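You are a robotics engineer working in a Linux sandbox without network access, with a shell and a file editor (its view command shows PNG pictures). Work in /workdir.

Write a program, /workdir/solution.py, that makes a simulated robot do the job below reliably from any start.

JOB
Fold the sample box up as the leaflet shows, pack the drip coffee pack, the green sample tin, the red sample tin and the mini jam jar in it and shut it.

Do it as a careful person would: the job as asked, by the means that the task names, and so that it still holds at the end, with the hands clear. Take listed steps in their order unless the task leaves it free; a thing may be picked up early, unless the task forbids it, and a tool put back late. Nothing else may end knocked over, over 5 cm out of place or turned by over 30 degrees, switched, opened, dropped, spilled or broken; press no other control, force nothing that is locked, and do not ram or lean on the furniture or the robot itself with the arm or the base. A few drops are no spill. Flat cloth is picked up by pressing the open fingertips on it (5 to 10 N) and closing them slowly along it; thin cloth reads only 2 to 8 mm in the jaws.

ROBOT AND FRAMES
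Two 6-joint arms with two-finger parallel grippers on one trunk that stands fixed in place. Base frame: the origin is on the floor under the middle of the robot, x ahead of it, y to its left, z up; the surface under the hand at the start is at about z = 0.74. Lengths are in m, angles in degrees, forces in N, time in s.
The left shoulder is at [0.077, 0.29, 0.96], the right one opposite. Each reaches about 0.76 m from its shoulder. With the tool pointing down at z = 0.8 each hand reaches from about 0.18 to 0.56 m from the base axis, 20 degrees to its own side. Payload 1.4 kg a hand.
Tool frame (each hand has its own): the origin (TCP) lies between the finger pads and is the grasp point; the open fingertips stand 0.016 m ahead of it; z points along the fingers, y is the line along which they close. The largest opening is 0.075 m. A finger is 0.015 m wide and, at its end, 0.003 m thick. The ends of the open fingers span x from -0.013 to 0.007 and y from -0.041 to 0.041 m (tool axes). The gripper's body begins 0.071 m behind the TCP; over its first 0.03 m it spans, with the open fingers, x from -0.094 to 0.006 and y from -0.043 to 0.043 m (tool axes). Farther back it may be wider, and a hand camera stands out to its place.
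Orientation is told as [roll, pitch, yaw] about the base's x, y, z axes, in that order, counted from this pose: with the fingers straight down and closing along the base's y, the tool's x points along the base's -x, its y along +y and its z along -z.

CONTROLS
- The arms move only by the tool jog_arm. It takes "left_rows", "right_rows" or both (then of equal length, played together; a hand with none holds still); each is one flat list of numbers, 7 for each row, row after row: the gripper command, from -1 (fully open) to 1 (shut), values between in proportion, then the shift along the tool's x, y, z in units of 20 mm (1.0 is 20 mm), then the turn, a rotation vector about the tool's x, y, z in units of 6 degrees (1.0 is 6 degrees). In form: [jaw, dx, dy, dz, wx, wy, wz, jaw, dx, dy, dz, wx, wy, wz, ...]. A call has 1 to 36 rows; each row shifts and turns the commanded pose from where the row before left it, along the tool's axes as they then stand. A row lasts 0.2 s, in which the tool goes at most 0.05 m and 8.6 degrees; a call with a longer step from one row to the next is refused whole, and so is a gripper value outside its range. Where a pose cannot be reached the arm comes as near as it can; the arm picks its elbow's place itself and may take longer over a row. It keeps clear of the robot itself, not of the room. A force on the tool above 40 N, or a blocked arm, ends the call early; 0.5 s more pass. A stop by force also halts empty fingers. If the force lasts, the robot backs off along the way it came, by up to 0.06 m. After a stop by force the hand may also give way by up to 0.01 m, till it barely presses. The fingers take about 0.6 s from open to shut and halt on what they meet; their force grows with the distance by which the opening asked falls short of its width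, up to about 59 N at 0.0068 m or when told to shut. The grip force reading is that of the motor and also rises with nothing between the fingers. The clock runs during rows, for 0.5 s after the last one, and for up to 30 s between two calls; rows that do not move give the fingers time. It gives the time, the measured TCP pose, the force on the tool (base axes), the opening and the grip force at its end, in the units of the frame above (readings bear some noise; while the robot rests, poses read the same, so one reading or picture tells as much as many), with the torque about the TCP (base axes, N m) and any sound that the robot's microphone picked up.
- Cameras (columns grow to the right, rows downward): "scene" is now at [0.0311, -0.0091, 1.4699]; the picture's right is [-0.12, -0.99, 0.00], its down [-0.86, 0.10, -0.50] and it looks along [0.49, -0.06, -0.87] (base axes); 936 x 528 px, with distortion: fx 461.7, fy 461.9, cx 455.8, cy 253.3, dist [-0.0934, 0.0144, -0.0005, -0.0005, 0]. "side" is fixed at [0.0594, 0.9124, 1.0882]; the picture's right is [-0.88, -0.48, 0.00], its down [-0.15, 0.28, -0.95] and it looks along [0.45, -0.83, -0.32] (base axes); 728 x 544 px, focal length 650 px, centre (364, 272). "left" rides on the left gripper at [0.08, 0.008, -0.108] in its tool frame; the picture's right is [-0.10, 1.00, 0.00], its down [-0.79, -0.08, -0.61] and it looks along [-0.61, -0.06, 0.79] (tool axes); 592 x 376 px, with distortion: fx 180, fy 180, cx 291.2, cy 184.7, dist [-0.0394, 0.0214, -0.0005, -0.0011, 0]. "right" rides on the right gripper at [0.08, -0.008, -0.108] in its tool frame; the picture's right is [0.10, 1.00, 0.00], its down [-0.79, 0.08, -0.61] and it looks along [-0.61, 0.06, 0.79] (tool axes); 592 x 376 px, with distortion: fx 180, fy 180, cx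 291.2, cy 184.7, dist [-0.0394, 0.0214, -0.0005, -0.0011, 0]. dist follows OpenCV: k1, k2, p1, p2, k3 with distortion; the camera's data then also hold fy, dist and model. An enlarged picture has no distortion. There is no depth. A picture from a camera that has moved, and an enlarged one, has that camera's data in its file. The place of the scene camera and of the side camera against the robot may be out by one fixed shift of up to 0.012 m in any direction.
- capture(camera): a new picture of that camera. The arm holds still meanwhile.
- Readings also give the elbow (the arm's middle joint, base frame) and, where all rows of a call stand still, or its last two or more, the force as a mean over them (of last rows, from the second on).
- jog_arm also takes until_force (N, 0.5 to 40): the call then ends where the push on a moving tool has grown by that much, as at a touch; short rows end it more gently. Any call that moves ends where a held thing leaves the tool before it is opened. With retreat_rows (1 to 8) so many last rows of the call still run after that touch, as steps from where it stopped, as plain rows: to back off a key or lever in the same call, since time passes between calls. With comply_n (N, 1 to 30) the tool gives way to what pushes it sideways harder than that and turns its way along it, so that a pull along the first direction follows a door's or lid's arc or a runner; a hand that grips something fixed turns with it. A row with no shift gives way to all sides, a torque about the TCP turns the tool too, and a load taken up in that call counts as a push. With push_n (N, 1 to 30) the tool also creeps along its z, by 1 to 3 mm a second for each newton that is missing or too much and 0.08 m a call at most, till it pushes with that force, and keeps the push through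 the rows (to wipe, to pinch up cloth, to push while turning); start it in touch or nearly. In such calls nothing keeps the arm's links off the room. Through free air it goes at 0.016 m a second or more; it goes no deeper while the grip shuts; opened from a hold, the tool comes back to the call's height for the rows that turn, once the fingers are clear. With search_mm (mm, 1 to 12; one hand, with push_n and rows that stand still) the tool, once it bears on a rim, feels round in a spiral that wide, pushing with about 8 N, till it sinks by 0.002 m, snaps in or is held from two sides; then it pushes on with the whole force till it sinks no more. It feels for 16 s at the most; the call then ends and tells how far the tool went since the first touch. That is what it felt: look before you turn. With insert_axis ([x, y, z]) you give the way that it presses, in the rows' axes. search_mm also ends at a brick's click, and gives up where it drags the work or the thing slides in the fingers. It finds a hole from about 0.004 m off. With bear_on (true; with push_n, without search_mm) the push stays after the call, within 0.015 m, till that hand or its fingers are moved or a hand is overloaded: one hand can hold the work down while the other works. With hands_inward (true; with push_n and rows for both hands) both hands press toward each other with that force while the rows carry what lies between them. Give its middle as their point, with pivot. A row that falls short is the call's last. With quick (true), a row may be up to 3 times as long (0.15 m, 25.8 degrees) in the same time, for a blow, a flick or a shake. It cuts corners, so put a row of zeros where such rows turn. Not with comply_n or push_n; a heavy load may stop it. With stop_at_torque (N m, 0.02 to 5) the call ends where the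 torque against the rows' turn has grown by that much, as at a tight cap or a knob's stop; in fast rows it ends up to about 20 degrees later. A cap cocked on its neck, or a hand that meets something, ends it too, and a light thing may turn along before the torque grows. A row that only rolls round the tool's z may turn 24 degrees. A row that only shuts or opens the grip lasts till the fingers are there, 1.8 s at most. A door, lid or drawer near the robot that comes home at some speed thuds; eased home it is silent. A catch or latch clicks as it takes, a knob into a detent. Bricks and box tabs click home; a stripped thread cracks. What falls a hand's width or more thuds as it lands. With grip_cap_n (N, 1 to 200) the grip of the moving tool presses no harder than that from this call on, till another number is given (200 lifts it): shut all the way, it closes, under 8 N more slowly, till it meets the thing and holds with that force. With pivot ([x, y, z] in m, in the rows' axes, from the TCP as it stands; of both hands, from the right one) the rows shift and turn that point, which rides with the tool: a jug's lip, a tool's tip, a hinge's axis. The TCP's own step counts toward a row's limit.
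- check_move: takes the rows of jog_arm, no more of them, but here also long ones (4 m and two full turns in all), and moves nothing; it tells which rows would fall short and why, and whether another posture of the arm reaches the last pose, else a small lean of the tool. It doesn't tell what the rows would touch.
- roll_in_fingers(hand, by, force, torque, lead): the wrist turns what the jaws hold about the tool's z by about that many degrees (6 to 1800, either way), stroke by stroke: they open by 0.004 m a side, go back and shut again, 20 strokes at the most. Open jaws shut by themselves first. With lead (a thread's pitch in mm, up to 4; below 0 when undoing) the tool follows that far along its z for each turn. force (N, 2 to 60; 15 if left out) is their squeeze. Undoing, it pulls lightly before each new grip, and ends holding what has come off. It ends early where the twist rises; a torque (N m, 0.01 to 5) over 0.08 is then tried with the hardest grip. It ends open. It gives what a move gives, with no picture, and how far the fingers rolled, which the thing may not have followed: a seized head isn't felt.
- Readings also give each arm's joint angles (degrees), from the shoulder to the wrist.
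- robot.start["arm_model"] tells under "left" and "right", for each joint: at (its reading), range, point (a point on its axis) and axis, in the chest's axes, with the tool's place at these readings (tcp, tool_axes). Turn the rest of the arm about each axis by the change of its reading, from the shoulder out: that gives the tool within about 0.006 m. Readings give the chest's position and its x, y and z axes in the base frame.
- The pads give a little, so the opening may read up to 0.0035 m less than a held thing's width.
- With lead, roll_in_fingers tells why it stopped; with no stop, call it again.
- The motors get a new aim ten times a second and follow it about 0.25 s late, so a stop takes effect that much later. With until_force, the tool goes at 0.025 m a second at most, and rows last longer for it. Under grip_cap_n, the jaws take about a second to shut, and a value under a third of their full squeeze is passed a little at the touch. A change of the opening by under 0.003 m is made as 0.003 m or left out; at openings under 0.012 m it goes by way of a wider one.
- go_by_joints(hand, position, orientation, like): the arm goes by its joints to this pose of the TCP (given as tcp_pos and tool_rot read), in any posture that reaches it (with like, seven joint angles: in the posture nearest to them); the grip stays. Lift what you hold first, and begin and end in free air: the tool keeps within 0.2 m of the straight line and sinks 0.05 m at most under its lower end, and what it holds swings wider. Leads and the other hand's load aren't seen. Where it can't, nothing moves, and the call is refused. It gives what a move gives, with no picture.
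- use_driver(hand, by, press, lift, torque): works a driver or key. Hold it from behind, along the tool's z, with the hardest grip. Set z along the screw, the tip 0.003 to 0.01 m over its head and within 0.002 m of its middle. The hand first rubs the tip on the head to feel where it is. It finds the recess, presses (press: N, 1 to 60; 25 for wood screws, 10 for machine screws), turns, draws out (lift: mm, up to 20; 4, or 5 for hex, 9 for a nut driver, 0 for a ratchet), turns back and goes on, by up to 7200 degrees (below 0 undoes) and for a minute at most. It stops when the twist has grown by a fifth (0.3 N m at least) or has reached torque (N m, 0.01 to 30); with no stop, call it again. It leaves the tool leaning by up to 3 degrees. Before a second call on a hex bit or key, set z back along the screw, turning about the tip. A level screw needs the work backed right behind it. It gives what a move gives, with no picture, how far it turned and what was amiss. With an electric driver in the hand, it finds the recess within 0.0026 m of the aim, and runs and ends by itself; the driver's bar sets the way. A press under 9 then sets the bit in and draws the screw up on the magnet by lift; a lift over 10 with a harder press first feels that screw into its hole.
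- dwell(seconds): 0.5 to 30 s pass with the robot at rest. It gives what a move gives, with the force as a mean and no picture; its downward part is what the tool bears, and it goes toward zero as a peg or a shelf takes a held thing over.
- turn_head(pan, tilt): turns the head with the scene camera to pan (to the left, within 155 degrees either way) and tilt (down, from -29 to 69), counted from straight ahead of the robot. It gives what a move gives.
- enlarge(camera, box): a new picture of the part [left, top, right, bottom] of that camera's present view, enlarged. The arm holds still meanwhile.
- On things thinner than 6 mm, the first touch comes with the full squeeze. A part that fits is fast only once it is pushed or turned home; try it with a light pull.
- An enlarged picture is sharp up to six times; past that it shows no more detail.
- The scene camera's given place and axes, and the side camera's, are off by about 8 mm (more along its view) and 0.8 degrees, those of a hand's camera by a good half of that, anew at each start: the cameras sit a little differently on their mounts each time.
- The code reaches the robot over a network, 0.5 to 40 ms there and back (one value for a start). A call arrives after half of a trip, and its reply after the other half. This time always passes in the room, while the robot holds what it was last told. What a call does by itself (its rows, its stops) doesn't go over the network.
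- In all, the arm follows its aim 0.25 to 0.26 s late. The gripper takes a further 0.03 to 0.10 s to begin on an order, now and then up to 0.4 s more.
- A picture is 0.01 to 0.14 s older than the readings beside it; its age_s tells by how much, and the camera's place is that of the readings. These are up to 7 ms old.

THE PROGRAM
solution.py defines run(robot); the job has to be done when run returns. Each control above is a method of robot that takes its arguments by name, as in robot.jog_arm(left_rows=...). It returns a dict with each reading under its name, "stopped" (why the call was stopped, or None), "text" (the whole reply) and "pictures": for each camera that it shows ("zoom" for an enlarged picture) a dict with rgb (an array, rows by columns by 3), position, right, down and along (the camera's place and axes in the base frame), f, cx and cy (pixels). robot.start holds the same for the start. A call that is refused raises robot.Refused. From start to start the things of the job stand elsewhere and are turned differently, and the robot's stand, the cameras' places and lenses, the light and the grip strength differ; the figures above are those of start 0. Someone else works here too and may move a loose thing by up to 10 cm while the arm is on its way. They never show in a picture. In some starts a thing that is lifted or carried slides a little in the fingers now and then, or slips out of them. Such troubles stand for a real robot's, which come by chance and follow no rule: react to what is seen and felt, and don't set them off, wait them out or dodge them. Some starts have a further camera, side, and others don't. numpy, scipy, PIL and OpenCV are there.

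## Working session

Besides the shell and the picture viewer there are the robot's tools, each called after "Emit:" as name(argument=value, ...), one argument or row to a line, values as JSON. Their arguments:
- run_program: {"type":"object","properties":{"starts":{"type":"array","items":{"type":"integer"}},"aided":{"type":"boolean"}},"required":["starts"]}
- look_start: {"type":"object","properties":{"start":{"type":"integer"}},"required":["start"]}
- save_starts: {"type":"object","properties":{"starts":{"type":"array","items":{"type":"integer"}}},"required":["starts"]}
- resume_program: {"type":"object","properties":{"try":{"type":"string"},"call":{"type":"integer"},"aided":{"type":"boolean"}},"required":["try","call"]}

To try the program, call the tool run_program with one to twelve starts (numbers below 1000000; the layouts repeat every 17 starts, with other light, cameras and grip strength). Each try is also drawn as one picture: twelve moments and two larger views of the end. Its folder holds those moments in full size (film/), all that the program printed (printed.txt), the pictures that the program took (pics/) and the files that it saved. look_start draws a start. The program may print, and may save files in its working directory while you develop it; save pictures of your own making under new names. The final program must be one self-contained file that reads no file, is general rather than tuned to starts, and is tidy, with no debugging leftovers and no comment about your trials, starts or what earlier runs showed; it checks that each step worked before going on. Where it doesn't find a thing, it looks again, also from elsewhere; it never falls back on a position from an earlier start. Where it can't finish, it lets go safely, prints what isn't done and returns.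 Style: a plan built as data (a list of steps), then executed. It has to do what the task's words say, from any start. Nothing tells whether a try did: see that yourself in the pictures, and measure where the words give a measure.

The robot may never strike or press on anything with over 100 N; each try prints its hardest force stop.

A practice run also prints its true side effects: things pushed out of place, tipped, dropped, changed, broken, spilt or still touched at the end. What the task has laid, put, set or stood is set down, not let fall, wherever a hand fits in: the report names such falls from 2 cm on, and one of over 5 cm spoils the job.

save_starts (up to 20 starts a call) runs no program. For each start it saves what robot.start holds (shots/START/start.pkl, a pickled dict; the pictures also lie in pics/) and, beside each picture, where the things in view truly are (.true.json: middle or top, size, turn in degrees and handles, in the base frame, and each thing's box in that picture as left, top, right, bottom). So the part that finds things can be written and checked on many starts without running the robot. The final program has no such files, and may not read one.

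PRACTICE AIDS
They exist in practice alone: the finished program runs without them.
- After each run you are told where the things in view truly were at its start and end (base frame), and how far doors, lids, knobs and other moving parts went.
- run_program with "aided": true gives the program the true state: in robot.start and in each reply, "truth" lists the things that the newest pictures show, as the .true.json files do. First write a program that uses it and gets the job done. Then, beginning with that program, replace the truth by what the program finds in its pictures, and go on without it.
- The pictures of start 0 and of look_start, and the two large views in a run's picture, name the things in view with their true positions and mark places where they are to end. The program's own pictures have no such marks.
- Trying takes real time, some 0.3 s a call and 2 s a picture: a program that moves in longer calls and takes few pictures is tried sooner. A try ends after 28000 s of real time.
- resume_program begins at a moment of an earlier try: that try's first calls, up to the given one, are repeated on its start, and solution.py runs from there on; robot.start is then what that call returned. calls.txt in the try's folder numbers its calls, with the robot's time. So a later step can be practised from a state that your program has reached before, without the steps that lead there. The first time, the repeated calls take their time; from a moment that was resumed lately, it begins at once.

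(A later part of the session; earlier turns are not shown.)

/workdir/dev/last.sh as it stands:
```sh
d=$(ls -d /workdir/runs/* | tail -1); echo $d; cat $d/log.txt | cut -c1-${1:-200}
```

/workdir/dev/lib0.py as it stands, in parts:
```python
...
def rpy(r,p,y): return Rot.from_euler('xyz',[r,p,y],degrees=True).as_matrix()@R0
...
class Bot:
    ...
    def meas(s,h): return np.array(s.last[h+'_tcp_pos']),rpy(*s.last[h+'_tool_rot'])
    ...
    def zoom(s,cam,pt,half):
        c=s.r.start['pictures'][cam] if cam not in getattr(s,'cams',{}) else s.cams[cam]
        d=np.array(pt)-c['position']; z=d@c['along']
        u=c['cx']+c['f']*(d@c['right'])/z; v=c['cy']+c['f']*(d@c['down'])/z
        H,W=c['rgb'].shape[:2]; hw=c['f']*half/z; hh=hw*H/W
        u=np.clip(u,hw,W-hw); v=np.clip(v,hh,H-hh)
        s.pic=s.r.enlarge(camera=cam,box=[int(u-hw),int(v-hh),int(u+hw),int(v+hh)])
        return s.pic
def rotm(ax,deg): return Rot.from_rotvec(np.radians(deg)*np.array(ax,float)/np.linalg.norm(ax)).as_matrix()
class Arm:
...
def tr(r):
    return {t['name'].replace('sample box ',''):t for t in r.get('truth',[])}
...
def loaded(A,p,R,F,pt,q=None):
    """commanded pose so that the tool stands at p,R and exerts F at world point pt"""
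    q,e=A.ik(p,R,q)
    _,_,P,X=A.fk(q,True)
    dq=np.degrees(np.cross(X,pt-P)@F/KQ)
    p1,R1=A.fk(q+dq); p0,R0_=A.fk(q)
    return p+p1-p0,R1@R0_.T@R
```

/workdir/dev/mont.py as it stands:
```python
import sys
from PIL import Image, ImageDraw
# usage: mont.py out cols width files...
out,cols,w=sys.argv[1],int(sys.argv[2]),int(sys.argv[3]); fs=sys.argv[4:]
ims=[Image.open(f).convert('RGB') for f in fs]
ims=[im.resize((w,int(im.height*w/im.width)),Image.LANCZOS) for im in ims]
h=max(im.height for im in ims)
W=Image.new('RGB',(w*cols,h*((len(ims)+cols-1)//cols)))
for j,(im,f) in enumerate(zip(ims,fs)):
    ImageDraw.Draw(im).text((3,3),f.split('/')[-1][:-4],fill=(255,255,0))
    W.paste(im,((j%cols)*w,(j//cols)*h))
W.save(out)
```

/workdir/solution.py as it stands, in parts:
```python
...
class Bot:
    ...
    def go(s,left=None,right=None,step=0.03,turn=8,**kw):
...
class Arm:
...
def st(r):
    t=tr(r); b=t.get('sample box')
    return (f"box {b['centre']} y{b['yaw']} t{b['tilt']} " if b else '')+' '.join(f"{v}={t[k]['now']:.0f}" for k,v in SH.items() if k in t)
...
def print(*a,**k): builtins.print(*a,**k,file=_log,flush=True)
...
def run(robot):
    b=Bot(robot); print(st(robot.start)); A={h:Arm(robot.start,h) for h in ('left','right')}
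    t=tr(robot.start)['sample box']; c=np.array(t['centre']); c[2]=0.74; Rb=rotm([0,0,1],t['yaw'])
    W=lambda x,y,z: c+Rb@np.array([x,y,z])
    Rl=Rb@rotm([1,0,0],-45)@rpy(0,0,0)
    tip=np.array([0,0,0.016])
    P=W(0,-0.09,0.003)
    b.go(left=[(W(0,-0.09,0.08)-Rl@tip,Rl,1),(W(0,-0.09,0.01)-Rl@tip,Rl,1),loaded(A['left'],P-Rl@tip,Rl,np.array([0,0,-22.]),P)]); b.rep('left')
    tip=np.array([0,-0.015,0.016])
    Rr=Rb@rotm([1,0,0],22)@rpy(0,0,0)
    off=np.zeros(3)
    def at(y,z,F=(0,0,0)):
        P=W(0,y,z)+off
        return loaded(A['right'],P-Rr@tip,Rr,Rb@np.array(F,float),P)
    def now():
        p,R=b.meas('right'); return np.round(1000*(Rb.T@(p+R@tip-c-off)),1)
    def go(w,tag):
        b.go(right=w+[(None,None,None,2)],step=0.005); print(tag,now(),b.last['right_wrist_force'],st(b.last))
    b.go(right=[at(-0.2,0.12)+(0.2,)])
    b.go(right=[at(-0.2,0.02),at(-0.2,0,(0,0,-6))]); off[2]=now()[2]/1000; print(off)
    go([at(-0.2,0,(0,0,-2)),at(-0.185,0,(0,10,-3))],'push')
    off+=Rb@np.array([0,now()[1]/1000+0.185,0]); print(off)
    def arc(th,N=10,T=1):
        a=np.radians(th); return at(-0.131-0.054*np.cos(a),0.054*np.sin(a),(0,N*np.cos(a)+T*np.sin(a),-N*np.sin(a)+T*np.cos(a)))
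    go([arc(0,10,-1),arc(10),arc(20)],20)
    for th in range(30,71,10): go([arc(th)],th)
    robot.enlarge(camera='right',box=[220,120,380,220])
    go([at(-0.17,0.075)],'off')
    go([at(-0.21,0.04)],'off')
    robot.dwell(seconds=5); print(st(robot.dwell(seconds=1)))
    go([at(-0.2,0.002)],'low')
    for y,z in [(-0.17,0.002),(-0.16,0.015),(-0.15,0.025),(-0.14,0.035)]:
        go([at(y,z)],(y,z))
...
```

```bash
cd /workdir; python3 - <<'E'
s=open('solution.py').read()
i=s.index("    go([arc(0,10,-1)")
s=s[:i]+'''    def ang():
        n=now()/1000; return np.degrees(np.arctan2(n[2],-0.131-n[1])), np.hypot(n[2],-0.131-n[1])
    for k in range(14):
        th,r=ang(); 
        if th>70 or r<0.045: break
        a=np.radians(th+10); f=np.radians(th+2); N=9-3*th/70; T=2.5
        go([at(-0.131-0.054*np.cos(a),0.054*np.sin(a),(0,N*np.cos(f)+T*np.sin(f),-N*np.sin(f)+T*np.cos(f)))],(round(th),round(r*1000)))
    robot.enlarge(camera='right',box=[220,120,380,220])
    n=now()/1000
    go([at(n[1],n[2]),at(n[1]-0.005,0.075)],'off')
    go([at(-0.21,0.06)],'off')
    robot.dwell(seconds=5); print(st(robot.dwell(seconds=1)))
    go([at(-0.2,0.008)],'low')
    for y,z in [(-0.17,0.008),(-0.16,0.015),(-0.15,0.025),(-0.14,0.035),(-0.13,0.04),(-0.12,0.04),(-0.14,0.04),(-0.16,0.035),(-0.19,0.02)]:
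        go([at(y,z)],(y,z))
    print(st(robot.dwell(seconds=5))); print(st(robot.dwell(seconds=5)))
'''
s=s.replace("+(0.2,)]","+(0.0,)]").replace("tip=np.array([0,-0.015,0.016])","tip=np.array([0,-0.01875,0.016])").replace("W(0,-0.09,","W(0,-0.085,")
open('solution.py','w').write(s)
E
```

```text
(no output)
```

Emit:
run_program(
  starts=[4],
  aided=true,
)

```text
start 4: the program ran to its end; ended at 57 s after 25 calls; force stops 0; side effects: sb box front is still touched; picture: runs/011_start4/film.png
truly, at the start (base frame, m): sample box middle [0.436, 0.275, 0.741], turned -3.0 degrees; drip coffee pack middle [0.329, -0.187, 0.754], turned -93.0 degrees; sample box inside top [0.436, 0.277, 0.743], turned -3.0 degrees; sample tin middle [0.542, -0.016, 0.754], turned 124.0 degrees; sample tin middle [0.418, -0.19, 0.754], turned 106.0 degrees; mini jam jar middle [0.386, -0.043, 0.757], turned 43.0 degrees; sample box left front ear middle [0.32, 0.176, 0.741], turned to -0.0 degrees (shut 90.0, open 0.0); sample box front wall middle [0.431, 0.171, 0.741], turned to -0.0 degrees (shut 90.0, open 0.0); sample box left side middle [0.325, 0.281, 0.741], turned to 0.0 degrees (shut 90.0, open 0.0); sample box wall top middle [0.43, 0.143, 0.741], turned to -0.0 degrees (shut 90.0, open 0.0); sample box inner wall middle [0.428, 0.115, 0.741], turned to 0.0 degrees (shut 90.0, open 0.0); sample box left back ear middle [0.33, 0.385, 0.741], turned to 0.0 degrees (shut 90.0, open 0.0); sample box right front ear middle [0.542, 0.165, 0.741], turned to -0.0 degrees (shut 90.0, open 0.0); sample box back wall middle [0.441, 0.38, 0.741], turned to -0.0 degrees (shut 90.0, open 0.0); sample box right side middle [0.548, 0.27, 0.741], turned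 to 0.0 degrees (shut 90.0, open 0.0); sample box right back ear middle [0.553, 0.374, 0.741], turned to 0.0 degrees (shut 90.0, open 0.0)
truly, at the end (base frame, m): sample box middle [0.436, 0.276, 0.742], turned -3.0 degrees; drip coffee pack middle [0.329, -0.187, 0.754], turned -93.0 degrees; sample box inside top [0.436, 0.278, 0.743], turned -3.0 degrees; sample tin middle [0.542, -0.016, 0.754], turned 124.0 degrees; sample tin middle [0.418, -0.19, 0.754], turned 106.0 degrees; mini jam jar middle [0.386, -0.043, 0.757], turned 43.0 degrees; sample box front wall middle [0.431, 0.172, 0.741], turned to 0.0 degrees (shut 90.0, open 0.0); sample box inner wall middle [0.428, 0.116, 0.741], turned to 0.0 degrees (shut 90.0, open 0.0); sample box wall top middle [0.43, 0.143, 0.741], turned to -0.0 degrees (shut 90.0, open 0.0); sample box left front ear middle [0.319, 0.177, 0.741], turned to 0.0 degrees (shut 90.0, open 0.0); sample box right front ear middle [0.542, 0.166, 0.742], turned to 0.0 degrees (shut 90.0, open 0.0); sample box left side middle [0.324, 0.281, 0.742], turned to 0.0 degrees (shut 90.0, open 0.0); sample box right side middle [0.548, 0.27, 0.742], turned to 0.0 degrees (shut 90.0, open 0.0); sample box back wall middle [0.441, 0.38, 0.742], turned to -0.1 degrees (shut 90.0, open 0.0); sample box left back ear middle [0.33, 0.385, 0.742], turned to -0.0 degrees (shut 90.0, open 0.0); sample box right back ear middle [0.552, 0.374, 0.742], turned to -0.0 degrees (shut 90.0, open 0.0)
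truly, parts that move: sample box left front ear turns from 90 (shut) to 0 (open) degrees: -0 at the start, -0 to -0 on the way, 0 at the end; sample box front wall turns from 90 (shut) to 0 (open) degrees: -0 at the start, -0 to -0 on the way, 0 at the end; sample box left side turns from 90 (shut) to 0 (open) degrees: 0 at the start, 0 to 0 on the way, 0 at the end; sample box wall top turns from 90 (shut) to 0 (open) degrees: -0 at the start, -0 to 9.9 on the way, -0 at the end; sample box inner wall turns from 90 (shut) to 0 (open) degrees: 0 at the start, 0 to 9.2 on the way, 0 at the end; sample box left back ear turns from 90 (shut) to 0 (open) degrees: 0 at the start, 0 to 0 on the way, -0 at the end; sample box right front ear turns from 90 (shut) to 0 (open) degrees: -0 at the start, -0 to -0 on the way, 0 at the end; sample box back wall turns from 90 (shut) to 0 (open) degrees: -0 at the start, -0.1 to -0 on the way, -0.1 at the end
```

```bash
cd /workdir; d=$(ls -d runs/* | tail -1); sh dev/last.sh | sed 's/ L=.* F=/ F=/'
```

```text
/workdir/runs/011_start4
box [0.436, 0.275, 0.741] y-3.0 t0 F=-0 T=-0 I=0 B=-0
 left p [0.4311 0.205  0.7528] err [ 15.4 -28.5  66.1] rot err [-10.9   0.5   3.5] F [-0.4, 0.9, 21.7] open 0.0 43.4
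[ 0.      0.     -0.0017]
push [  -4.9 -185.6    2.2] [-0.5, -9.6, 4.0] box [0.436, 0.275, 0.742] y-3.0 t0 F=0 T=0 I=-0 B=-0
[-0.     -0.0006 -0.0017]
(2, 54) [  -4.3 -183.7   10.7] [-0.2, -7.4, -0.6] box [0.436, 0.276, 0.742] y-3.0 t0 F=0 T=5 I=4 B=-0
(11, 54) [  -4.2 -183.2   15.9] [-0.3, -7.8, -0.7] box [0.436, 0.276, 0.742] y-3.0 t0 F=0 T=8 I=7 B=-0
(17, 55) [  -4.2 -181.9   20.1] [6.3, -3.4, -1.4] box [0.436, 0.276, 0.742] y-3.0 t0 F=0 T=10 I=9 B=-0
(22, 55) [  -5.9 -139.5   33.5] [-1.2, -1.2, -1.9] box [0.436, 0.276, 0.742] y-3.0 t0 F=0 T=-0 I=0 B=-0
   !! {'right hand out of reach, approached as far as the arm can': "row 4 (row 4: the arm can't take that pose from this posture; short by 0.004 m and 2.0 degrees)"}
off [  -3.7 -142.6   32.2] [0.5, -0.1, 0.0] box [0.436, 0.276, 0.742] y-3.0 t0 F=0 T=-0 I=0 B=-0
off [   0.9 -206.1   60.1] [0.4, 1.7, -0.2] box [0.436, 0.276, 0.742] y-3.0 t0 F=0 T=-0 I=0 B=-0
box [0.436, 0.276, 0.742] y-3.0 t0 F=0 T=-0 I=0 B=-0
low [   3.2 -195.    14.7] [-2.3, -2.0, 0.2] box [0.436, 0.276, 0.742] y-3.0 t0 F=0 T=-0 I=0 B=-0
(-0.17, 0.008) [   2.2 -164.5   13.3] [-1.8, -1.6, -0.1] box [0.436, 0.276, 0.742] y-3.0 t0 F=0 T=-0 I=0 B=-0
(-0.16, 0.015) [   2.3 -155.2   21.2] [-1.8, -2.2, 0.3] box [0.436, 0.276, 0.742] y-3.0 t0 F=0 T=-0 I=0 B=-0
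(-0.15, 0.025) [  -1.9 -149.7   14.6] [4.7, 4.8, -2.3] box [0.436, 0.276, 0.742] y-3.0 t0 F=0 T=-0 I=0 B=-0
   !! {'right hand out of reach, approached as far as the arm can': "row 2 (row 2: the arm can't take that pose from this posture; short by 0.006 m and 0.0 degrees)"}
(-0.14, 0.035) [   6.6 -138.5   37.1] [-1.3, 0.3, 0.5] box [0.436, 0.276, 0.742] y-3.0 t0 F=0 T=-0 I=0 B=-0
   !! {'right hand out of reach, approached as far as the arm can': "row 2 (row 2: the arm can't take that pose from this posture; short by 0.004 m and 1.0 degrees)"}
(-0.13, 0.04) [  -2.5 -144.2   28.5] [-2.9, -3.4, 1.2] box [0.436, 0.276, 0.742] y-3.0 t0 F=0 T=-0 I=0 B=-0
   !! {'right hand out of reach, approached as far as the arm can': "row 1 (row 1: the arm can't take that pose from this posture; short by 0.004 m and 0.0 degrees)"}
(-0.12, 0.04) [  -2.  -141.5   30.9] [1.9, 0.8, -0.4] box [0.436, 0.276, 0.742] y-3.0 t0 F=0 T=-0 I=0 B=-0
   !! {'right hand out of reach, approached as far as the arm can': "row 1 (row 1: the arm can't take that pose from this posture; short by 0.004 m and 0.0 degrees)"}
(-0.14, 0.04) [  -2.4 -142.8   35.5] [-2.0, -2.2, 0.7] box [0.436, 0.276, 0.742] y-3.0 t0 F=0 T=-0 I=0 B=-0
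(-0.16, 0.035) [  -0.5 -158.8   38. ] [-8.6, -6.4, 0.0] box [0.436, 0.276, 0.742] y-3.0 t0 F=0 T=-0 I=0 B=-0
(-0.19, 0.02) [  -9.4 -193.1    9.5] [-3.1, -1.8, -0.5] box [0.436, 0.276, 0.742] y-3.0 t0 F=0 T=-0 I=0 B=-0
box [0.436, 0.276, 0.742] y-3.0 t0 F=0 T=-0 I=0 B=-0
box [0.436, 0.276, 0.742] y-3.0 t0 F=0 T=-0 I=0 B=-0
```

```bash
cd /workdir; python3 - <<'E'
s=open('solution.py').read()
s=s.replace("P=W(0,y,z)+off","P=W(-0.02,y,z)+off").replace("N=9-3*th/70","N=11-4*th/70").replace("W(0,-0.085,","W(-0.02,-0.08,").replace("[0,0,-22.]","[0,0,-25.]")
s=s.replace("a=np.radians(th+10)","a=np.radians(th+7)").replace("T=2.5","T=2")
open('solution.py','w').write(s)
E
```

```text
(no output)
```

Emit:
run_program(
  starts=[16],
  aided=true,
)

```text
start 16: the program ran to its end; ended at 58 s after 22 calls; force stops 0; side effects: sb box is still touched; picture: runs/012_start16/film.png
truly, at the start (base frame, m): sample box middle [0.33, 0.201, 0.741], turned -4.0 degrees; drip coffee pack middle [0.34, -0.142, 0.754], turned -177.0 degrees; sample box inside top [0.33, 0.202, 0.743], turned -4.0 degrees; sample tin middle [0.522, -0.167, 0.754], turned -86.0 degrees; sample tin middle [0.384, -0.055, 0.754], turned 156.0 degrees; mini jam jar middle [0.549, 0.052, 0.757], turned 116.0 degrees; sample box inner wall middle [0.319, 0.04, 0.741], turned to -0.0 degrees (shut 90.0, open 0.0); sample box wall top middle [0.321, 0.068, 0.741], turned to -0.0 degrees (shut 90.0, open 0.0); sample box left front ear middle [0.211, 0.103, 0.741], turned to -0.0 degrees (shut 90.0, open 0.0); sample box front wall middle [0.323, 0.097, 0.741], turned to -0.0 degrees (shut 90.0, open 0.0); sample box left side middle [0.218, 0.208, 0.741], turned to 0.0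 degrees (shut 90.0, open 0.0); sample box right front ear middle [0.434, 0.088, 0.741], turned to -0.0 degrees (shut 90.0, open 0.0); sample box right side middle [0.441, 0.193, 0.741], turned to 0.0 degrees (shut 90.0, open 0.0); sample box left back ear middle [0.225, 0.311, 0.741], turned to 0.0 degrees (shut 90.0, open 0.0); sample box back wall middle [0.337, 0.305, 0.741], turned to -0.0 degrees (shut 90.0, open 0.0); sample box right back ear middle [0.448, 0.297, 0.741], turned to 0.0 degrees (shut 90.0, open 0.0)
truly, at the end (base frame, m): sample box middle [0.329, 0.2, 0.742], turned -4.0 degrees; drip coffee pack middle [0.34, -0.142, 0.754], turned -177.0 degrees; sample box inside top [0.33, 0.202, 0.743], turned -4.0 degrees; sample tin middle [0.522, -0.167, 0.754], turned -86.0 degrees; sample tin middle [0.384, -0.055, 0.754], turned 156.0 degrees; mini jam jar middle [0.549, 0.052, 0.757], turned 116.0 degrees; sample box wall top middle [0.321, 0.068, 0.742], turned to -0.0 degrees (shut 90.0, open 0.0); sample box front wall middle [0.323, 0.096, 0.741], turned to 0.0 degrees (shut 90.0, open 0.0); sample box inner wall middle [0.319, 0.04, 0.742], turned to -0.0 degrees (shut 90.0, open 0.0); sample box left front ear middle [0.211, 0.102, 0.741], turned to 0.0 degrees (shut 90.0, open 0.0); sample box left side middle [0.218, 0.207, 0.742], turned to 0.0 degrees (shut 90.0, open 0.0); sample box right front ear middle [0.434, 0.088, 0.741], turned to 0.0 degrees (shut 90.0, open 0.0); sample box right side middle [0.441, 0.193, 0.742], turned to 0.0 degrees (shut 90.0, open 0.0); sample box back wall middle [0.336, 0.304, 0.742], turned to -0.0 degrees (shut 90.0, open 0.0); sample box left back ear middle [0.225, 0.311, 0.742], turned to -0.0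 degrees (shut 90.0, open 0.0); sample box right back ear middle [0.447, 0.296, 0.742], turned to -0.0 degrees (shut 90.0, open 0.0)
truly, parts that move: sample box inner wall turns from 90 (shut) to 0 (open) degrees: -0 at the start, -0 to -0 on the way, -0 at the end; sample box wall top turns from 90 (shut) to 0 (open) degrees: -0 at the start, -0 to -0 on the way, -0 at the end; sample box left front ear turns from 90 (shut) to 0 (open) degrees: -0 at the start, -0 to -0 on the way, 0 at the end; sample box front wall turns from 90 (shut) to 0 (open) degrees: -0 at the start, -0 to -0 on the way, 0 at the end; sample box left side turns from 90 (shut) to 0 (open) degrees: 0 at the start, 0 to 0 on the way, 0 at the end; sample box right front ear turns from 90 (shut) to 0 (open) degrees: -0 at the start, -0 to -0 on the way, 0 at the end; sample box right side turns from 90 (shut) to 0 (open) degrees: 0 at the start, 0 to 0 on the way, 0 at the end; sample box left back ear turns from 90 (shut) to 0 (open) degrees: 0 at the start, 0 to 0 on the way, -0 at the end
```

```bash
cd /workdir; d=$(ls -d runs/* | tail -1); sh dev/last.sh | sed 's/ L=.* F=/ F=/'
```

```text
/workdir/runs/012_start16
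box [0.33, 0.201, 0.741] y-4.0 t0 F=-0 T=-0 I=-0 B=-0
 left p [0.3049 0.1395 0.7547] err [ 11.8 -35.3  53. ] rot err [-13.8   2.1   2. ] F [-1.8, 3.7, 28.9] open 0.0 41.6
[ 0.      0.     -0.0001]
push [  -7.8 -137.    22. ] [-1.0, -1.0, 0.7] box [0.33, 0.2, 0.742] y-4.0 t0 F=0 T=-0 I=-0 B=-0
[ 0.0033  0.0479 -0.0001]
(22, 58) [ -10.2 -127.6   53.3] [0.4, -1.8, 0.3] box [0.33, 0.2, 0.742] y-4.0 t0 F=0 T=-0 I=-0 B=-0
off [ -20.1 -134.7   70. ] [-0.2, -0.7, -0.9] box [0.33, 0.2, 0.742] y-4.0 t0 F=0 T=-0 I=-0 B=-0
off [ -21.5 -209.5   57.7] [1.7, 1.6, 0.4] box [0.329, 0.2, 0.742] y-4.0 t0 F=0 T=-0 I=-0 B=-0
box [0.329, 0.2, 0.742] y-4.0 t0 F=0 T=-0 I=-0 B=-0
low [ -19.7 -201.8    8.3] [-0.2, -1.1, 0.4] box [0.329, 0.2, 0.742] y-4.0 t0 F=0 T=-0 I=-0 B=-0
(-0.17, 0.008) [ -21.2 -170.5    9.3] [-1.3, -1.7, 0.0] box [0.329, 0.2, 0.742] y-4.0 t0 F=0 T=-0 I=-0 B=-0
(-0.16, 0.015) [ -19.7 -160.5   15.5] [-0.8, -1.4, 0.6] box [0.329, 0.2, 0.742] y-4.0 t0 F=0 T=-0 I=-0 B=-0
(-0.15, 0.025) [ -20.5 -148.8   26.3] [-1.1, -1.0, 0.9] box [0.329, 0.2, 0.742] y-4.0 t0 F=0 T=-0 I=-0 B=-0
(-0.14, 0.035) [ -19.7 -139.    36.4] [-1.3, -1.1, 0.2] box [0.329, 0.2, 0.742] y-4.0 t0 F=0 T=-0 I=-0 B=-0
(-0.13, 0.04) [ -20.2 -137.4   38.4] [-1.4, -2.3, 0.1] box [0.329, 0.2, 0.742] y-4.0 t0 F=0 T=-0 I=-0 B=-0
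(-0.12, 0.04) [ -20.5 -137.3   39.4] [-1.6, -5.9, 1.6] box [0.329, 0.2, 0.742] y-4.0 t0 F=0 T=-0 I=-0 B=-0
(-0.14, 0.04) [ -20.8 -140.    36.3] [1.2, 1.5, -0.5] box [0.329, 0.2, 0.742] y-4.0 t0 F=0 T=-0 I=-0 B=-0
(-0.16, 0.035) [ -22.2 -160.5   30.3] [1.0, 2.1, -0.5] box [0.329, 0.2, 0.742] y-4.0 t0 F=0 T=-0 I=-0 B=-0
(-0.19, 0.02) [ -21.5 -191.1   17. ] [1.0, 2.2, -0.1] box [0.329, 0.2, 0.742] y-4.0 t0 F=0 T=-0 I=-0 B=-0
box [0.329, 0.2, 0.742] y-4.0 t0 F=0 T=-0 I=-0 B=-0
box [0.329, 0.2, 0.742] y-4.0 t0 F=0 T=-0 I=-0 B=-0
```

```bash
cd /workdir; python3 - <<'E'
s=open('solution.py').read()
s=s.replace("""    go([at(-0.2,0,(0,0,-2)),at(-0.185,0,(0,10,-3))],'push')
""","""    go([at(-0.2,0,(0,0,-3)),at(-0.175,0,(0,1,-3))],'slide')
    go([at(now()[1]/1000,0,(0,10,-3))],'push')
""").replace("W(-0.02,-0.08,","W(0.03,-0.085,")
open('solution.py','w').write(s)
E
```

```text
(no output)
```

Emit:
run_program(
  starts=[16],
  aided=true,
)

```text
start 16: the program ran to its end; ended at 59 s after 23 calls; force stops 0; side effects: sb box front is still touched; picture: runs/013_start16/film.png
truly, at the start (base frame, m): sample box middle [0.33, 0.201, 0.741], turned -4.0 degrees; drip coffee pack middle [0.34, -0.142, 0.754], turned -177.0 degrees; sample box inside top [0.33, 0.202, 0.743], turned -4.0 degrees; sample tin middle [0.522, -0.167, 0.754], turned -86.0 degrees; sample tin middle [0.384, -0.055, 0.754], turned 156.0 degrees; mini jam jar middle [0.549, 0.052, 0.757], turned 116.0 degrees; sample box inner wall middle [0.319, 0.04, 0.741], turned to -0.0 degrees (shut 90.0, open 0.0); sample box wall top middle [0.321, 0.068, 0.741], turned to -0.0 degrees (shut 90.0, open 0.0); sample box left front ear middle [0.211, 0.103, 0.741], turned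 to -0.0 degrees (shut 90.0, open 0.0); sample box front wall middle [0.323, 0.097, 0.741], turned to -0.0 degrees (shut 90.0, open 0.0); sample box left side middle [0.218, 0.208, 0.741], turned to 0.0 degrees (shut 90.0, open 0.0); sample box right front ear middle [0.434, 0.088, 0.741], turned to -0.0 degrees (shut 90.0, open 0.0); sample box right side middle [0.441, 0.193, 0.741], turned to 0.0 degrees (shut 90.0, open 0.0); sample box left back ear middle [0.225, 0.311, 0.741], turned to 0.0 degrees (shut 90.0, open 0.0); sample box back wall middle [0.337, 0.305, 0.741], turned to -0.0 degrees (shut 90.0, open 0.0); sample box right back ear middle [0.448, 0.297, 0.741], turned to 0.0 degrees (shut 90.0, open 0.0)
truly, at the end (base frame, m): sample box middle [0.33, 0.2, 0.742], turned -4.0 degrees; drip coffee pack middle [0.34, -0.142, 0.754], turned -177.0 degrees; sample box inside top [0.33, 0.202, 0.743], turned -4.0 degrees; sample tin middle [0.522, -0.167, 0.754], turned -86.0 degrees; sample tin middle [0.384, -0.055, 0.754], turned 156.0 degrees; mini jam jar middle [0.549, 0.052, 0.757], turned 116.0 degrees; sample box inner wall middle [0.319, 0.04, 0.742], turned to -0.0 degrees (shut 90.0, open 0.0); sample box front wall middle [0.323, 0.096, 0.741], turned to 0.0 degrees (shut 90.0, open 0.0); sample box wall top middle [0.321, 0.068, 0.741], turned to 0.0 degrees (shut 90.0, open 0.0); sample box right front ear middle [0.434, 0.088, 0.741], turned to 0.0 degrees (shut 90.0, open 0.0); sample box left front ear middle [0.211, 0.103, 0.742], turned to 0.0 degrees (shut 90.0, open 0.0); sample box right side middle [0.441, 0.193, 0.742], turned to 0.0 degrees (shut 90.0, open 0.0); sample box left side middle [0.218, 0.207, 0.742], turned to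 0.0 degrees (shut 90.0, open 0.0); sample box back wall middle [0.337, 0.304, 0.742], turned to -0.0 degrees (shut 90.0, open 0.0); sample box right back ear middle [0.448, 0.296, 0.742], turned to -0.0 degrees (shut 90.0, open 0.0); sample box left back ear middle [0.225, 0.311, 0.742], turned to -0.0 degrees (shut 90.0, open 0.0)
truly, parts that move: sample box inner wall turns from 90 (shut) to 0 (open) degrees: -0 at the start, -0 to -0 on the way, -0 at the end; sample box wall top turns from 90 (shut) to 0 (open) degrees: -0 at the start, -0 to -0 on the way, 0 at the end; sample box left front ear turns from 90 (shut) to 0 (open) degrees: -0 at the start, -0 to -0 on the way, 0 at the end; sample box front wall turns from 90 (shut) to 0 (open) degrees: -0 at the start, -0 to -0 on the way, 0 at the end; sample box left side turns from 90 (shut) to 0 (open) degrees: 0 at the start, 0 to 0 on the way, 0 at the end; sample box right front ear turns from 90 (shut) to 0 (open) degrees: -0 at the start, -0 to -0 on the way, 0 at the end; sample box right side turns from 90 (shut) to 0 (open) degrees: 0 at the start, 0 to 0 on the way, 0 at the end; sample box left back ear turns from 90 (shut) to 0 (open) degrees: 0 at the start, 0 to 0 on the way, -0 at the end
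```

```bash
cd /workdir; d=$(ls -d runs/* | tail -1); sh dev/last.sh | sed 's/ L=.* F=/ F=/'
```

```text
/workdir/runs/013_start16
box [0.33, 0.201, 0.741] y-4.0 t0 F=-0 T=-0 I=-0 B=-0
 left p [0.3539 0.1311 0.7544] err [ 19.2 -36.5  62.6] rot err [-14.2   0.5   2.2] F [-1.3, 1.8, 27.0] open 0.0 41.6
[0.     0.     0.0003]
slide [ -25.4 -208.4    0. ] [-1.0, -8.9, 10.1] box [0.33, 0.2, 0.742] y-4.0 t0 F=0 T=0 I=-0 B=-0
push [  -9.6 -160.8   19.2] [1.9, 0.6, -0.5] box [0.33, 0.2, 0.742] y-4.0 t0 F=0 T=0 I=-0 B=-0
[0.0017 0.0241 0.0003]
(20, 57) [ -11.2 -127.9   53.3] [-1.0, -1.2, -0.2] box [0.33, 0.2, 0.742] y-4.0 t0 F=0 T=0 I=-0 B=-0
off [ -23.1 -133.3   71. ] [0.9, 0.4, 0.0] box [0.33, 0.2, 0.742] y-4.0 t0 F=0 T=0 I=-0 B=-0
off [ -21.1 -210.6   57.1] [1.3, 0.8, -0.4] box [0.33, 0.2, 0.742] y-4.0 t0 F=0 T=0 I=-0 B=-0
box [0.33, 0.2, 0.742] y-4.0 t0 F=0 T=0 I=-0 B=-0
low [ -20.  -201.     9.7] [-0.2, -0.6, 0.4] box [0.33, 0.2, 0.742] y-4.0 t0 F=0 T=0 I=-0 B=-0
(-0.17, 0.008) [ -18.  -171.1    9.4] [-0.7, -0.8, 0.1] box [0.33, 0.2, 0.742] y-4.0 t0 F=0 T=0 I=-0 B=-0
(-0.16, 0.015) [ -19.6 -160.1   15.5] [-2.8, -4.4, 1.3] box [0.33, 0.2, 0.742] y-4.0 t0 F=0 T=0 I=-0 B=-0
(-0.15, 0.025) [ -19.  -150.    26.3] [-1.3, -1.2, 0.7] box [0.33, 0.2, 0.742] y-4.0 t0 F=0 T=0 I=-0 B=-0
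(-0.14, 0.035) [ -20.4 -139.7   35.2] [-0.2, -1.3, -0.3] box [0.33, 0.2, 0.742] y-4.0 t0 F=0 T=0 I=-0 B=-0
(-0.13, 0.04) [ -19.2 -130.4   42. ] [-0.3, -1.6, 0.4] box [0.33, 0.2, 0.742] y-4.0 t0 F=0 T=0 I=-0 B=-0
(-0.12, 0.04) [ -19.7 -120.3   41.5] [-0.6, -1.3, 0.8] box [0.33, 0.2, 0.742] y-4.0 t0 F=0 T=0 I=-0 B=-0
(-0.14, 0.04) [ -22.2 -140.    37. ] [0.4, 1.3, 0.4] box [0.33, 0.2, 0.742] y-4.0 t0 F=0 T=0 I=-0 B=-0
(-0.16, 0.035) [ -22.  -159.8   31.5] [0.4, 1.5, -1.3] box [0.33, 0.2, 0.742] y-4.0 t0 F=0 T=0 I=-0 B=-0
(-0.19, 0.02) [ -22.1 -189.9   16.4] [1.2, 1.2, 0.1] box [0.33, 0.2, 0.742] y-4.0 t0 F=0 T=0 I=-0 B=-0
box [0.33, 0.2, 0.742] y-4.0 t0 F=0 T=0 I=-0 B=-0
box [0.33, 0.2, 0.742] y-4.0 t0 F=0 T=0 I=-0 B=-0
```

```bash
cd /workdir; cat dev/lib0.py - > solution.py <<'E'
def run(robot):
    b=Bot(robot); print(st(robot.start)); A={h:Arm(robot.start,h) for h in ('left','right')}
    t=tr(robot.start)['sample box']; c=np.array(t['centre']); c[2]=0.74; Rb=rotm([0,0,1],t['yaw'])
    W=lambda x,y,z: c+Rb@np.array([x,y,z])
    b.go(right=[([0.3,-0.3,0.95],None)])
    h='left'
    jaw=lambda w:1-2*w/0.075
    off=np.zeros(3)
    def at(x,z,phi,w,N):
        # inner tip at box (x,0,z), roll phi
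        R=Rb@rotm([0,1,0],-phi)@rpy(0,0,-90); P=W(x,0,z)+off
        return loaded(A[h],P-R@np.array([0,-w/2,0.016]),R,np.array([0,0,-N]),P if phi>0 else P+R@[0,w/2,0])+(jaw(w),)
    def now():
        p,R=b.meas(h); w=b.last[h+'_opening']
        return [np.round(1000*(Rb.T@(p+R@[0,s*w/2,0.016]-c-off))[[0,2]],1) for s in(-1,1)]
    def go(w,tag):
        b.go(left=w+[(None,None,None,2)],step=0.01,turn=4); print(tag,*now(),b.last[h+'_wrist_force'],b.last[h+'_opening'],b.last[h+'_grasp_force'],st(b.last))
    go([at(0.07,0.1,-2,0.075,0),at(0.07,0.02,-2,0.075,0)],'above')
    robot.capture(camera='left'); b.zoom('side',W(0.1,0,0.02),0.1)
    go([at(0.07,0.003,-2,0.075,18)],'press'); off[2]=now()[0][1]/1000-0.003
    for w in (0.07,0.065,0.06): go([at(0.07+(0.075-w)/2,0.003,-2,w,18)],w)
    b.zoom('side',W(0.1,0,0.02),0.1)
    x=now()[0][0]/1000
    for phi,w in ((3,0.06),(8,0.056),(15,0.056),(22,0.052),(30,0.052),(40,0.049),(50,0.049)):
        x=now()[0][0]/1000
        go([at(x,0.003,phi,w,14)],(phi,w))
        if phi in(15,40): b.zoom('side',W(0.1,0,0.02),0.1)
    go([at(x,0.003,50,0.075,14)],'open')
    b.zoom('side',W(0.1,0,0.02),0.1)
    print(st(robot.dwell(seconds=5)))
E
```

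```text
(no output)
```

Emit:
run_program(
  starts=[16],
  aided=true,
)

```text
start 16: the program ran to its end; ended at 34 s after 22 calls; force stops 0; side effects: sb box is still touched; picture: runs/014_start16/film.png
truly, at the start (base frame, m): sample box middle [0.33, 0.201, 0.741], turned -4.0 degrees; drip coffee pack middle [0.34, -0.142, 0.754], turned -177.0 degrees; sample box inside top [0.33, 0.202, 0.743], turned -4.0 degrees; sample tin middle [0.522, -0.167, 0.754], turned -86.0 degrees; sample tin middle [0.384, -0.055, 0.754], turned 156.0 degrees; mini jam jar middle [0.549, 0.052, 0.757], turned 116.0 degrees; sample box inner wall middle [0.319, 0.04, 0.741], turned to -0.0 degrees (shut 90.0, open 0.0); sample box wall top middle [0.321, 0.068, 0.741], turned to -0.0 degrees (shut 90.0, open 0.0); sample box left front ear middle [0.211, 0.103, 0.741], turned to -0.0 degrees (shut 90.0, open 0.0); sample box front wall middle [0.323, 0.097, 0.741], turned to -0.0 degrees (shut 90.0, open 0.0); sample box left side middle [0.218, 0.208, 0.741], turned to 0.0 degrees (shut 90.0, open 0.0); sample box right front ear middle [0.434, 0.088, 0.741], turned to -0.0 degrees (shut 90.0, open 0.0); sample box right side middle [0.441, 0.193, 0.741], turned to 0.0 degrees (shut 90.0, open 0.0); sample box left back ear middle [0.225, 0.311, 0.741], turned to 0.0 degrees (shut 90.0, open 0.0); sample box back wall middle [0.337, 0.305, 0.741], turned to -0.0 degrees (shut 90.0, open 0.0); sample box right back ear middle [0.448, 0.297, 0.741], turned to 0.0 degrees (shut 90.0, open 0.0)
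truly, at the end (base frame, m): sample box middle [0.311, 0.203, 0.741], turned -5.0 degrees; drip coffee pack middle [0.34, -0.142, 0.754], turned -177.0 degrees; sample box inside top [0.311, 0.205, 0.743], turned -5.0 degrees; sample tin middle [0.522, -0.167, 0.754], turned -86.0 degrees; sample tin middle [0.384, -0.055, 0.754], turned 156.0 degrees; mini jam jar middle [0.549, 0.052, 0.757], turned 116.0 degrees; sample box right side middle [0.422, 0.193, 0.742], turned to 0.0 degrees (shut 90.0, open 0.0); sample box right front ear middle [0.413, 0.089, 0.742], turned to 0.0 degrees (shut 90.0, open 0.0); sample box right back ear middle [0.431, 0.297, 0.742], turned to 0.0 degrees (shut 90.0, open 0.0); sample box front wall middle [0.302, 0.099, 0.742], turned to 0.1 degrees (shut 90.0, open 0.0); sample box back wall middle [0.32, 0.307, 0.742], turned to 0.0 degrees (shut 90.0, open 0.0); sample box wall top middle [0.299, 0.071, 0.742], turned to -0.0 degrees (shut 90.0, open 0.0); sample box inner wall middle [0.297, 0.043, 0.742], turned to 0.0 degrees (shut 90.0, open 0.0); sample box left side middle [0.2, 0.213, 0.742], turned to 0.0 degrees (shut 90.0, open 0.0); sample box right lid wing middle [0.43, 0.4, 0.742], turned to 0.0 degrees (shut 90.0, open 0.0); sample box left front ear middle [0.191, 0.108, 0.742], turned to 0.1 degrees (shut 90.0, open 0.0)
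truly, parts that move: sample box inner wall turns from 90 (shut) to 0 (open) degrees: -0 at the start, -0 to -0 on the way, 0 at the end; sample box wall top turns from 90 (shut) to 0 (open) degrees: -0 at the start, -0 to -0 on the way, -0 at the end; sample box left front ear turns from 90 (shut) to 0 (open) degrees: -0 at the start, -0 to 0.1 on the way, 0.1 at the end; sample box front wall turns from 90 (shut) to 0 (open) degrees: -0 at the start, -0 to 0.1 on the way, 0.1 at the end; sample box left side turns from 90 (shut) to 0 (open) degrees: 0 at the start, 0 to 0 on the way, 0 at the end; sample box right front ear turns from 90 (shut) to 0 (open) degrees: -0 at the start, -0 to -0 on the way, 0 at the end; sample box right side turns from 90 (shut) to 0 (open) degrees: 0 at the start, 0 to 8.8 on the way, 0 at the end; sample box left back ear turns from 90 (shut) to 0 (open) degrees: 0 at the start, 0 to 0 on the way, 0 at the end
```

```bash
cd /workdir; d=$(ls -d runs/* | tail -1); sh dev/last.sh | sed 's/ LFe=.*//'; python3 dev/mont.py m.png 3 500 $d/pics/0*_zoom.png $(ls $d/pics/0*_left.png | grep -v 000_)
```

```text
/workdir/runs/014_start16
box [0.33, 0.201, 0.741] y-4.0 t0 L=0 R=0
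above [71.  23.3] [145.9  20.8] [0.2, 0.6, 0.2] 0.0749 0.2 box [0.33, 0.201, 0.741] y-4.0 t0 L=0 R=0 RFe=-0 RBe=0 F=-0 T=-0 I=-0 B=-0 Lid=0 RW=0
press [59.6  2.4] [134.3  -3.1] [1.5, -0.7, 18.4] 0.0749 0.1 box [0.33, 0.201, 0.741] y-4.0 t0 L=0 R=0 RFe=0 RBe=0 F=0 T=-0 I=-0 B=0 Lid=-0 RW=0
0.07 [61.2  2.9] [132.4  -2.4] [1.6, -0.3, 18.0] 0.0714 8.9 box [0.329, 0.201, 0.741] y-4.0 t0 L=0 R=0 RFe=-0 RBe=0 F=0 T=0 I=0 B=0 Lid=-0 RW=0
0.065 [65.2  2.6] [130.5  -2.1] [0.6, -0.6, 18.8] 0.0654 5.0 box [0.327, 0.201, 0.741] y-4.0 t0 L=0 R=0 RFe=0 RBe=-0 F=0 T=0 I=0 B=0 Lid=-0 RW=0
0.06 [67.7  2.5] [129.1  -1.8] [1.8, -0.7, 17.3] 0.0616 7.6 box [0.326, 0.201, 0.741] y-4.0 t0 L=0 R=1 RFe=0 RBe=-0 F=0 T=-0 I=0 B=0 Lid=-0 RW=0
(3, 0.06) [67.4  1.5] [129.    4.3] [2.2, -0.9, 14.1] 0.0616 5.7 box [0.326, 0.201, 0.741] y-4.0 t0 L=0 R=9 RFe=0 RBe=-0 F=0 T=-0 I=0 B=0 Lid=-0 RW=0
(8, 0.056) [71.2  0.5] [126.8   8.9] [1.6, -0.6, 12.9] 0.0562 0.2 box [0.324, 0.202, 0.741] y-5.0 t0 L=0 R=0 RFe=0 RBe=0 F=0 T=-0 I=0 B=0 Lid=-0 RW=0
(15, 0.056) [71.4 -0.7] [125.7  13.8] [1.0, -0.3, 11.9] 0.0562 0.1 box [0.324, 0.202, 0.741] y-5.0 t0 L=0 R=0 RFe=0 RBe=0 F=0 T=-0 I=0 B=0 Lid=-0 RW=0
(22, 0.052) [72.  -2.1] [119.9  17.2] [1.9, -1.2, 10.6] 0.0517 0.1 box [0.324, 0.201, 0.741] y-4.0 t0 L=0 R=0 RFe=0 RBe=0 F=0 T=-0 I=0 B=0 Lid=-0 RW=0
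(30, 0.052) [71.9 -3.6] [116.8  22. ] [1.1, 1.1, 9.2] 0.0517 0.0 box [0.324, 0.201, 0.741] y-4.0 t0 L=0 R=0 RFe=0 RBe=0 F=0 T=-0 I=0 B=0 Lid=-0 RW=0
(40, 0.049) [67.3 -4.4] [104.9  25.3] [2.3, -0.6, 9.1] 0.0479 0.1 box [0.318, 0.202, 0.741] y-5.0 t0 L=0 R=0
(50, 0.049) [61.  -6.3] [93.2 29.1] [2.8, 0.2, 8.2] 0.0479 0.1 box [0.313, 0.203, 0.741] y-5.0 t0 L=0 R=0
open [60.7 -5.5] [109.8  50. ] [1.9, -0.6, 6.1] 0.0741 0.1 box [0.311, 0.203, 0.741] y-5.0 t0 L=0 R=0
box [0.311, 0.203, 0.741] y-5.0 t0 L=0 R=0
```

View /workdir/m.png

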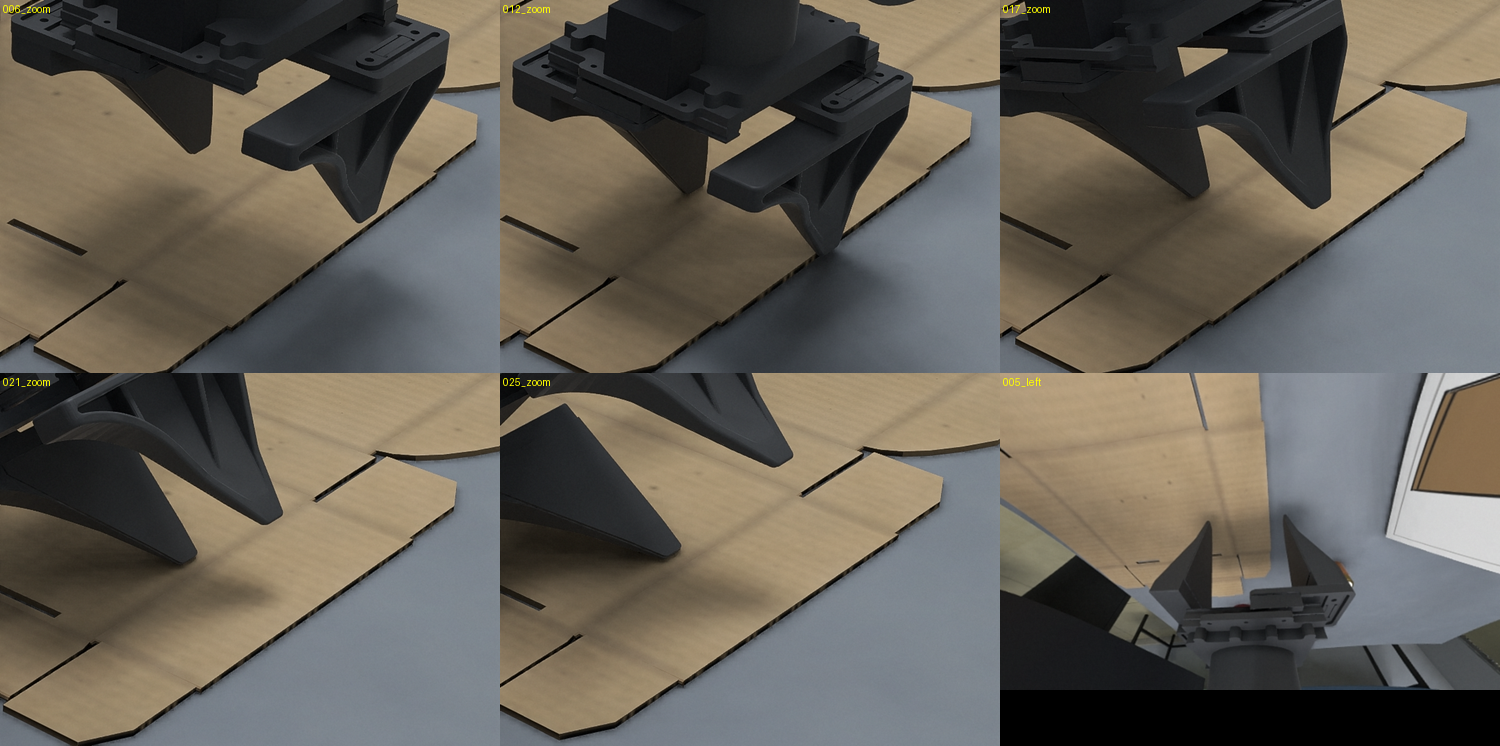

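```bash
cd /workdir; python3 - <<'E'
s=open('solution.py').read()
i=s.index("    def go(w,tag):")
s=s[:i]+'''    def go(w,tag,**k):
        b.go(left=w+[(None,None,None,2)],step=0.01,turn=4,**k); print(tag,*now(),b.last[h+'_wrist_force'],b.last[h+'_opening'],b.last[h+'_grasp_force'],st(b.last))
    go([at(0.075,0.1,-2,0.075,0),at(0.075,0.02,-2,0.075,0)],'above')
    go([at(0.075,0.003,-2,0.075,5)],'press')
    go([at(0.08,0.003,-2,0.075,26)],'press'); off[2]=now()[0][1]/1000-0.003
    go([(None,None,1,8)],'shut',grip_cap_n=14)
    robot.enlarge(camera='left',box=[280,135,380,198])
    for phi in (2,6,10,15,20,25,30,36,42):
        x=now()[0][0]/1000; w=b.last[h+'_opening']
        if w<0.04: break
        go([at(x,0.003,phi,w,26)[:2]],phi)
        if phi in(6,15,30): robot.enlarge(camera='left',box=[280,135,380,198])
    go([at(x,0.003,phi,0.075,14)],'open')
    b.zoom('side',W(0.1,0,0.02),0.1)
    print(st(robot.dwell(seconds=5)))
'''
open('solution.py','w').write(s)
E
```

```text
(no output)
```

Emit:
run_program(
  starts=[16],
  aided=true,
)

```text
start 16: the program ran to its end; ended at 38 s after 17 calls; force stops 0; side effects: sb box is still touched; picture: runs/015_start16/film.png
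truly, at the start (base frame, m): sample box middle [0.33, 0.201, 0.741], turned -4.0 degrees; drip coffee pack middle [0.34, -0.142, 0.754], turned -177.0 degrees; sample box inside top [0.33, 0.202, 0.743], turned -4.0 degrees; sample tin middle [0.522, -0.167, 0.754], turned -86.0 degrees; sample tin middle [0.384, -0.055, 0.754], turned 156.0 degrees; mini jam jar middle [0.549, 0.052, 0.757], turned 116.0 degrees; sample box inner wall middle [0.319, 0.04, 0.741], turned to -0.0 degrees (shut 90.0, open 0.0); sample box wall top middle [0.321, 0.068, 0.741], turned to -0.0 degrees (shut 90.0, open 0.0); sample box left front ear middle [0.211, 0.103, 0.741], turned to -0.0 degrees (shut 90.0, open 0.0); sample box front wall middle [0.323, 0.097, 0.741], turned to -0.0 degrees (shut 90.0, open 0.0); sample box left side middle [0.218, 0.208, 0.741], turned to 0.0 degrees (shut 90.0, open 0.0); sample box right front ear middle [0.434, 0.088, 0.741], turned to -0.0 degrees (shut 90.0, open 0.0); sample box right side middle [0.441, 0.193, 0.741], turned to 0.0 degrees (shut 90.0, open 0.0); sample box left back ear middle [0.225, 0.311, 0.741], turned to 0.0 degrees (shut 90.0, open 0.0); sample box back wall middle [0.337, 0.305, 0.741], turned to -0.0 degrees (shut 90.0, open 0.0); sample box right back ear middle [0.448, 0.297, 0.741], turned to 0.0 degrees (shut 90.0, open 0.0)
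truly, at the end (base frame, m): sample box middle [0.328, 0.201, 0.741], turned -4.0 degrees; drip coffee pack middle [0.34, -0.142, 0.754], turned -177.0 degrees; sample box inside top [0.329, 0.202, 0.743], turned -4.0 degrees; sample tin middle [0.522, -0.167, 0.754], turned -86.0 degrees; sample tin middle [0.384, -0.055, 0.754], turned 156.0 degrees; mini jam jar middle [0.549, 0.052, 0.757], turned 116.0 degrees; sample box right side middle [0.439, 0.193, 0.746], turned to 10.1 degrees (shut 90.0, open 0.0); sample box right front ear middle [0.432, 0.088, 0.746], turned to 0.0 degrees (shut 90.0, open 0.0); sample box right back ear middle [0.446, 0.297, 0.746], turned to 0.0 degrees (shut 90.0, open 0.0); sample box front wall middle [0.321, 0.097, 0.742], turned to 0.0 degrees (shut 90.0, open 0.0); sample box back wall middle [0.336, 0.305, 0.742], turned to 0.0 degrees (shut 90.0, open 0.0); sample box wall top middle [0.319, 0.068, 0.742], turned to -0.0 degrees (shut 90.0, open 0.0); sample box inner wall middle [0.318, 0.04, 0.742], turned to -0.0 degrees (shut 90.0, open 0.0); sample box right lid wing middle [0.443, 0.4, 0.742], turned to 0.0 degrees (shut 90.0, open 0.0); sample box left side middle [0.217, 0.208, 0.742], turned to 0.0 degrees (shut 90.0, open 0.0); sample box lid middle [0.342, 0.403, 0.742], turned to -0.0 degrees (shut 90.0, open 0.0)
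truly, parts that move: sample box inner wall turns from 90 (shut) to 0 (open) degrees: -0 at the start, -0 to -0 on the way, -0 at the end; sample box wall top turns from 90 (shut) to 0 (open) degrees: -0 at the start, -0 to -0 on the way, -0 at the end; sample box left front ear turns from 90 (shut) to 0 (open) degrees: -0 at the start, -0 to -0 on the way, 0 at the end; sample box front wall turns from 90 (shut) to 0 (open) degrees: -0 at the start, -0 to -0 on the way, 0 at the end; sample box left side turns from 90 (shut) to 0 (open) degrees: 0 at the start, 0 to 0 on the way, 0 at the end; sample box right front ear turns from 90 (shut) to 0 (open) degrees: -0 at the start, -0 to -0 on the way, 0 at the end; sample box right side turns from 90 (shut) to 0 (open) degrees: 0 at the start, 0 to 25.9 on the way, 10.1 at the end; sample box left back ear turns from 90 (shut) to 0 (open) degrees: 0 at the start, 0 to 0 on the way, 0 at the end
```

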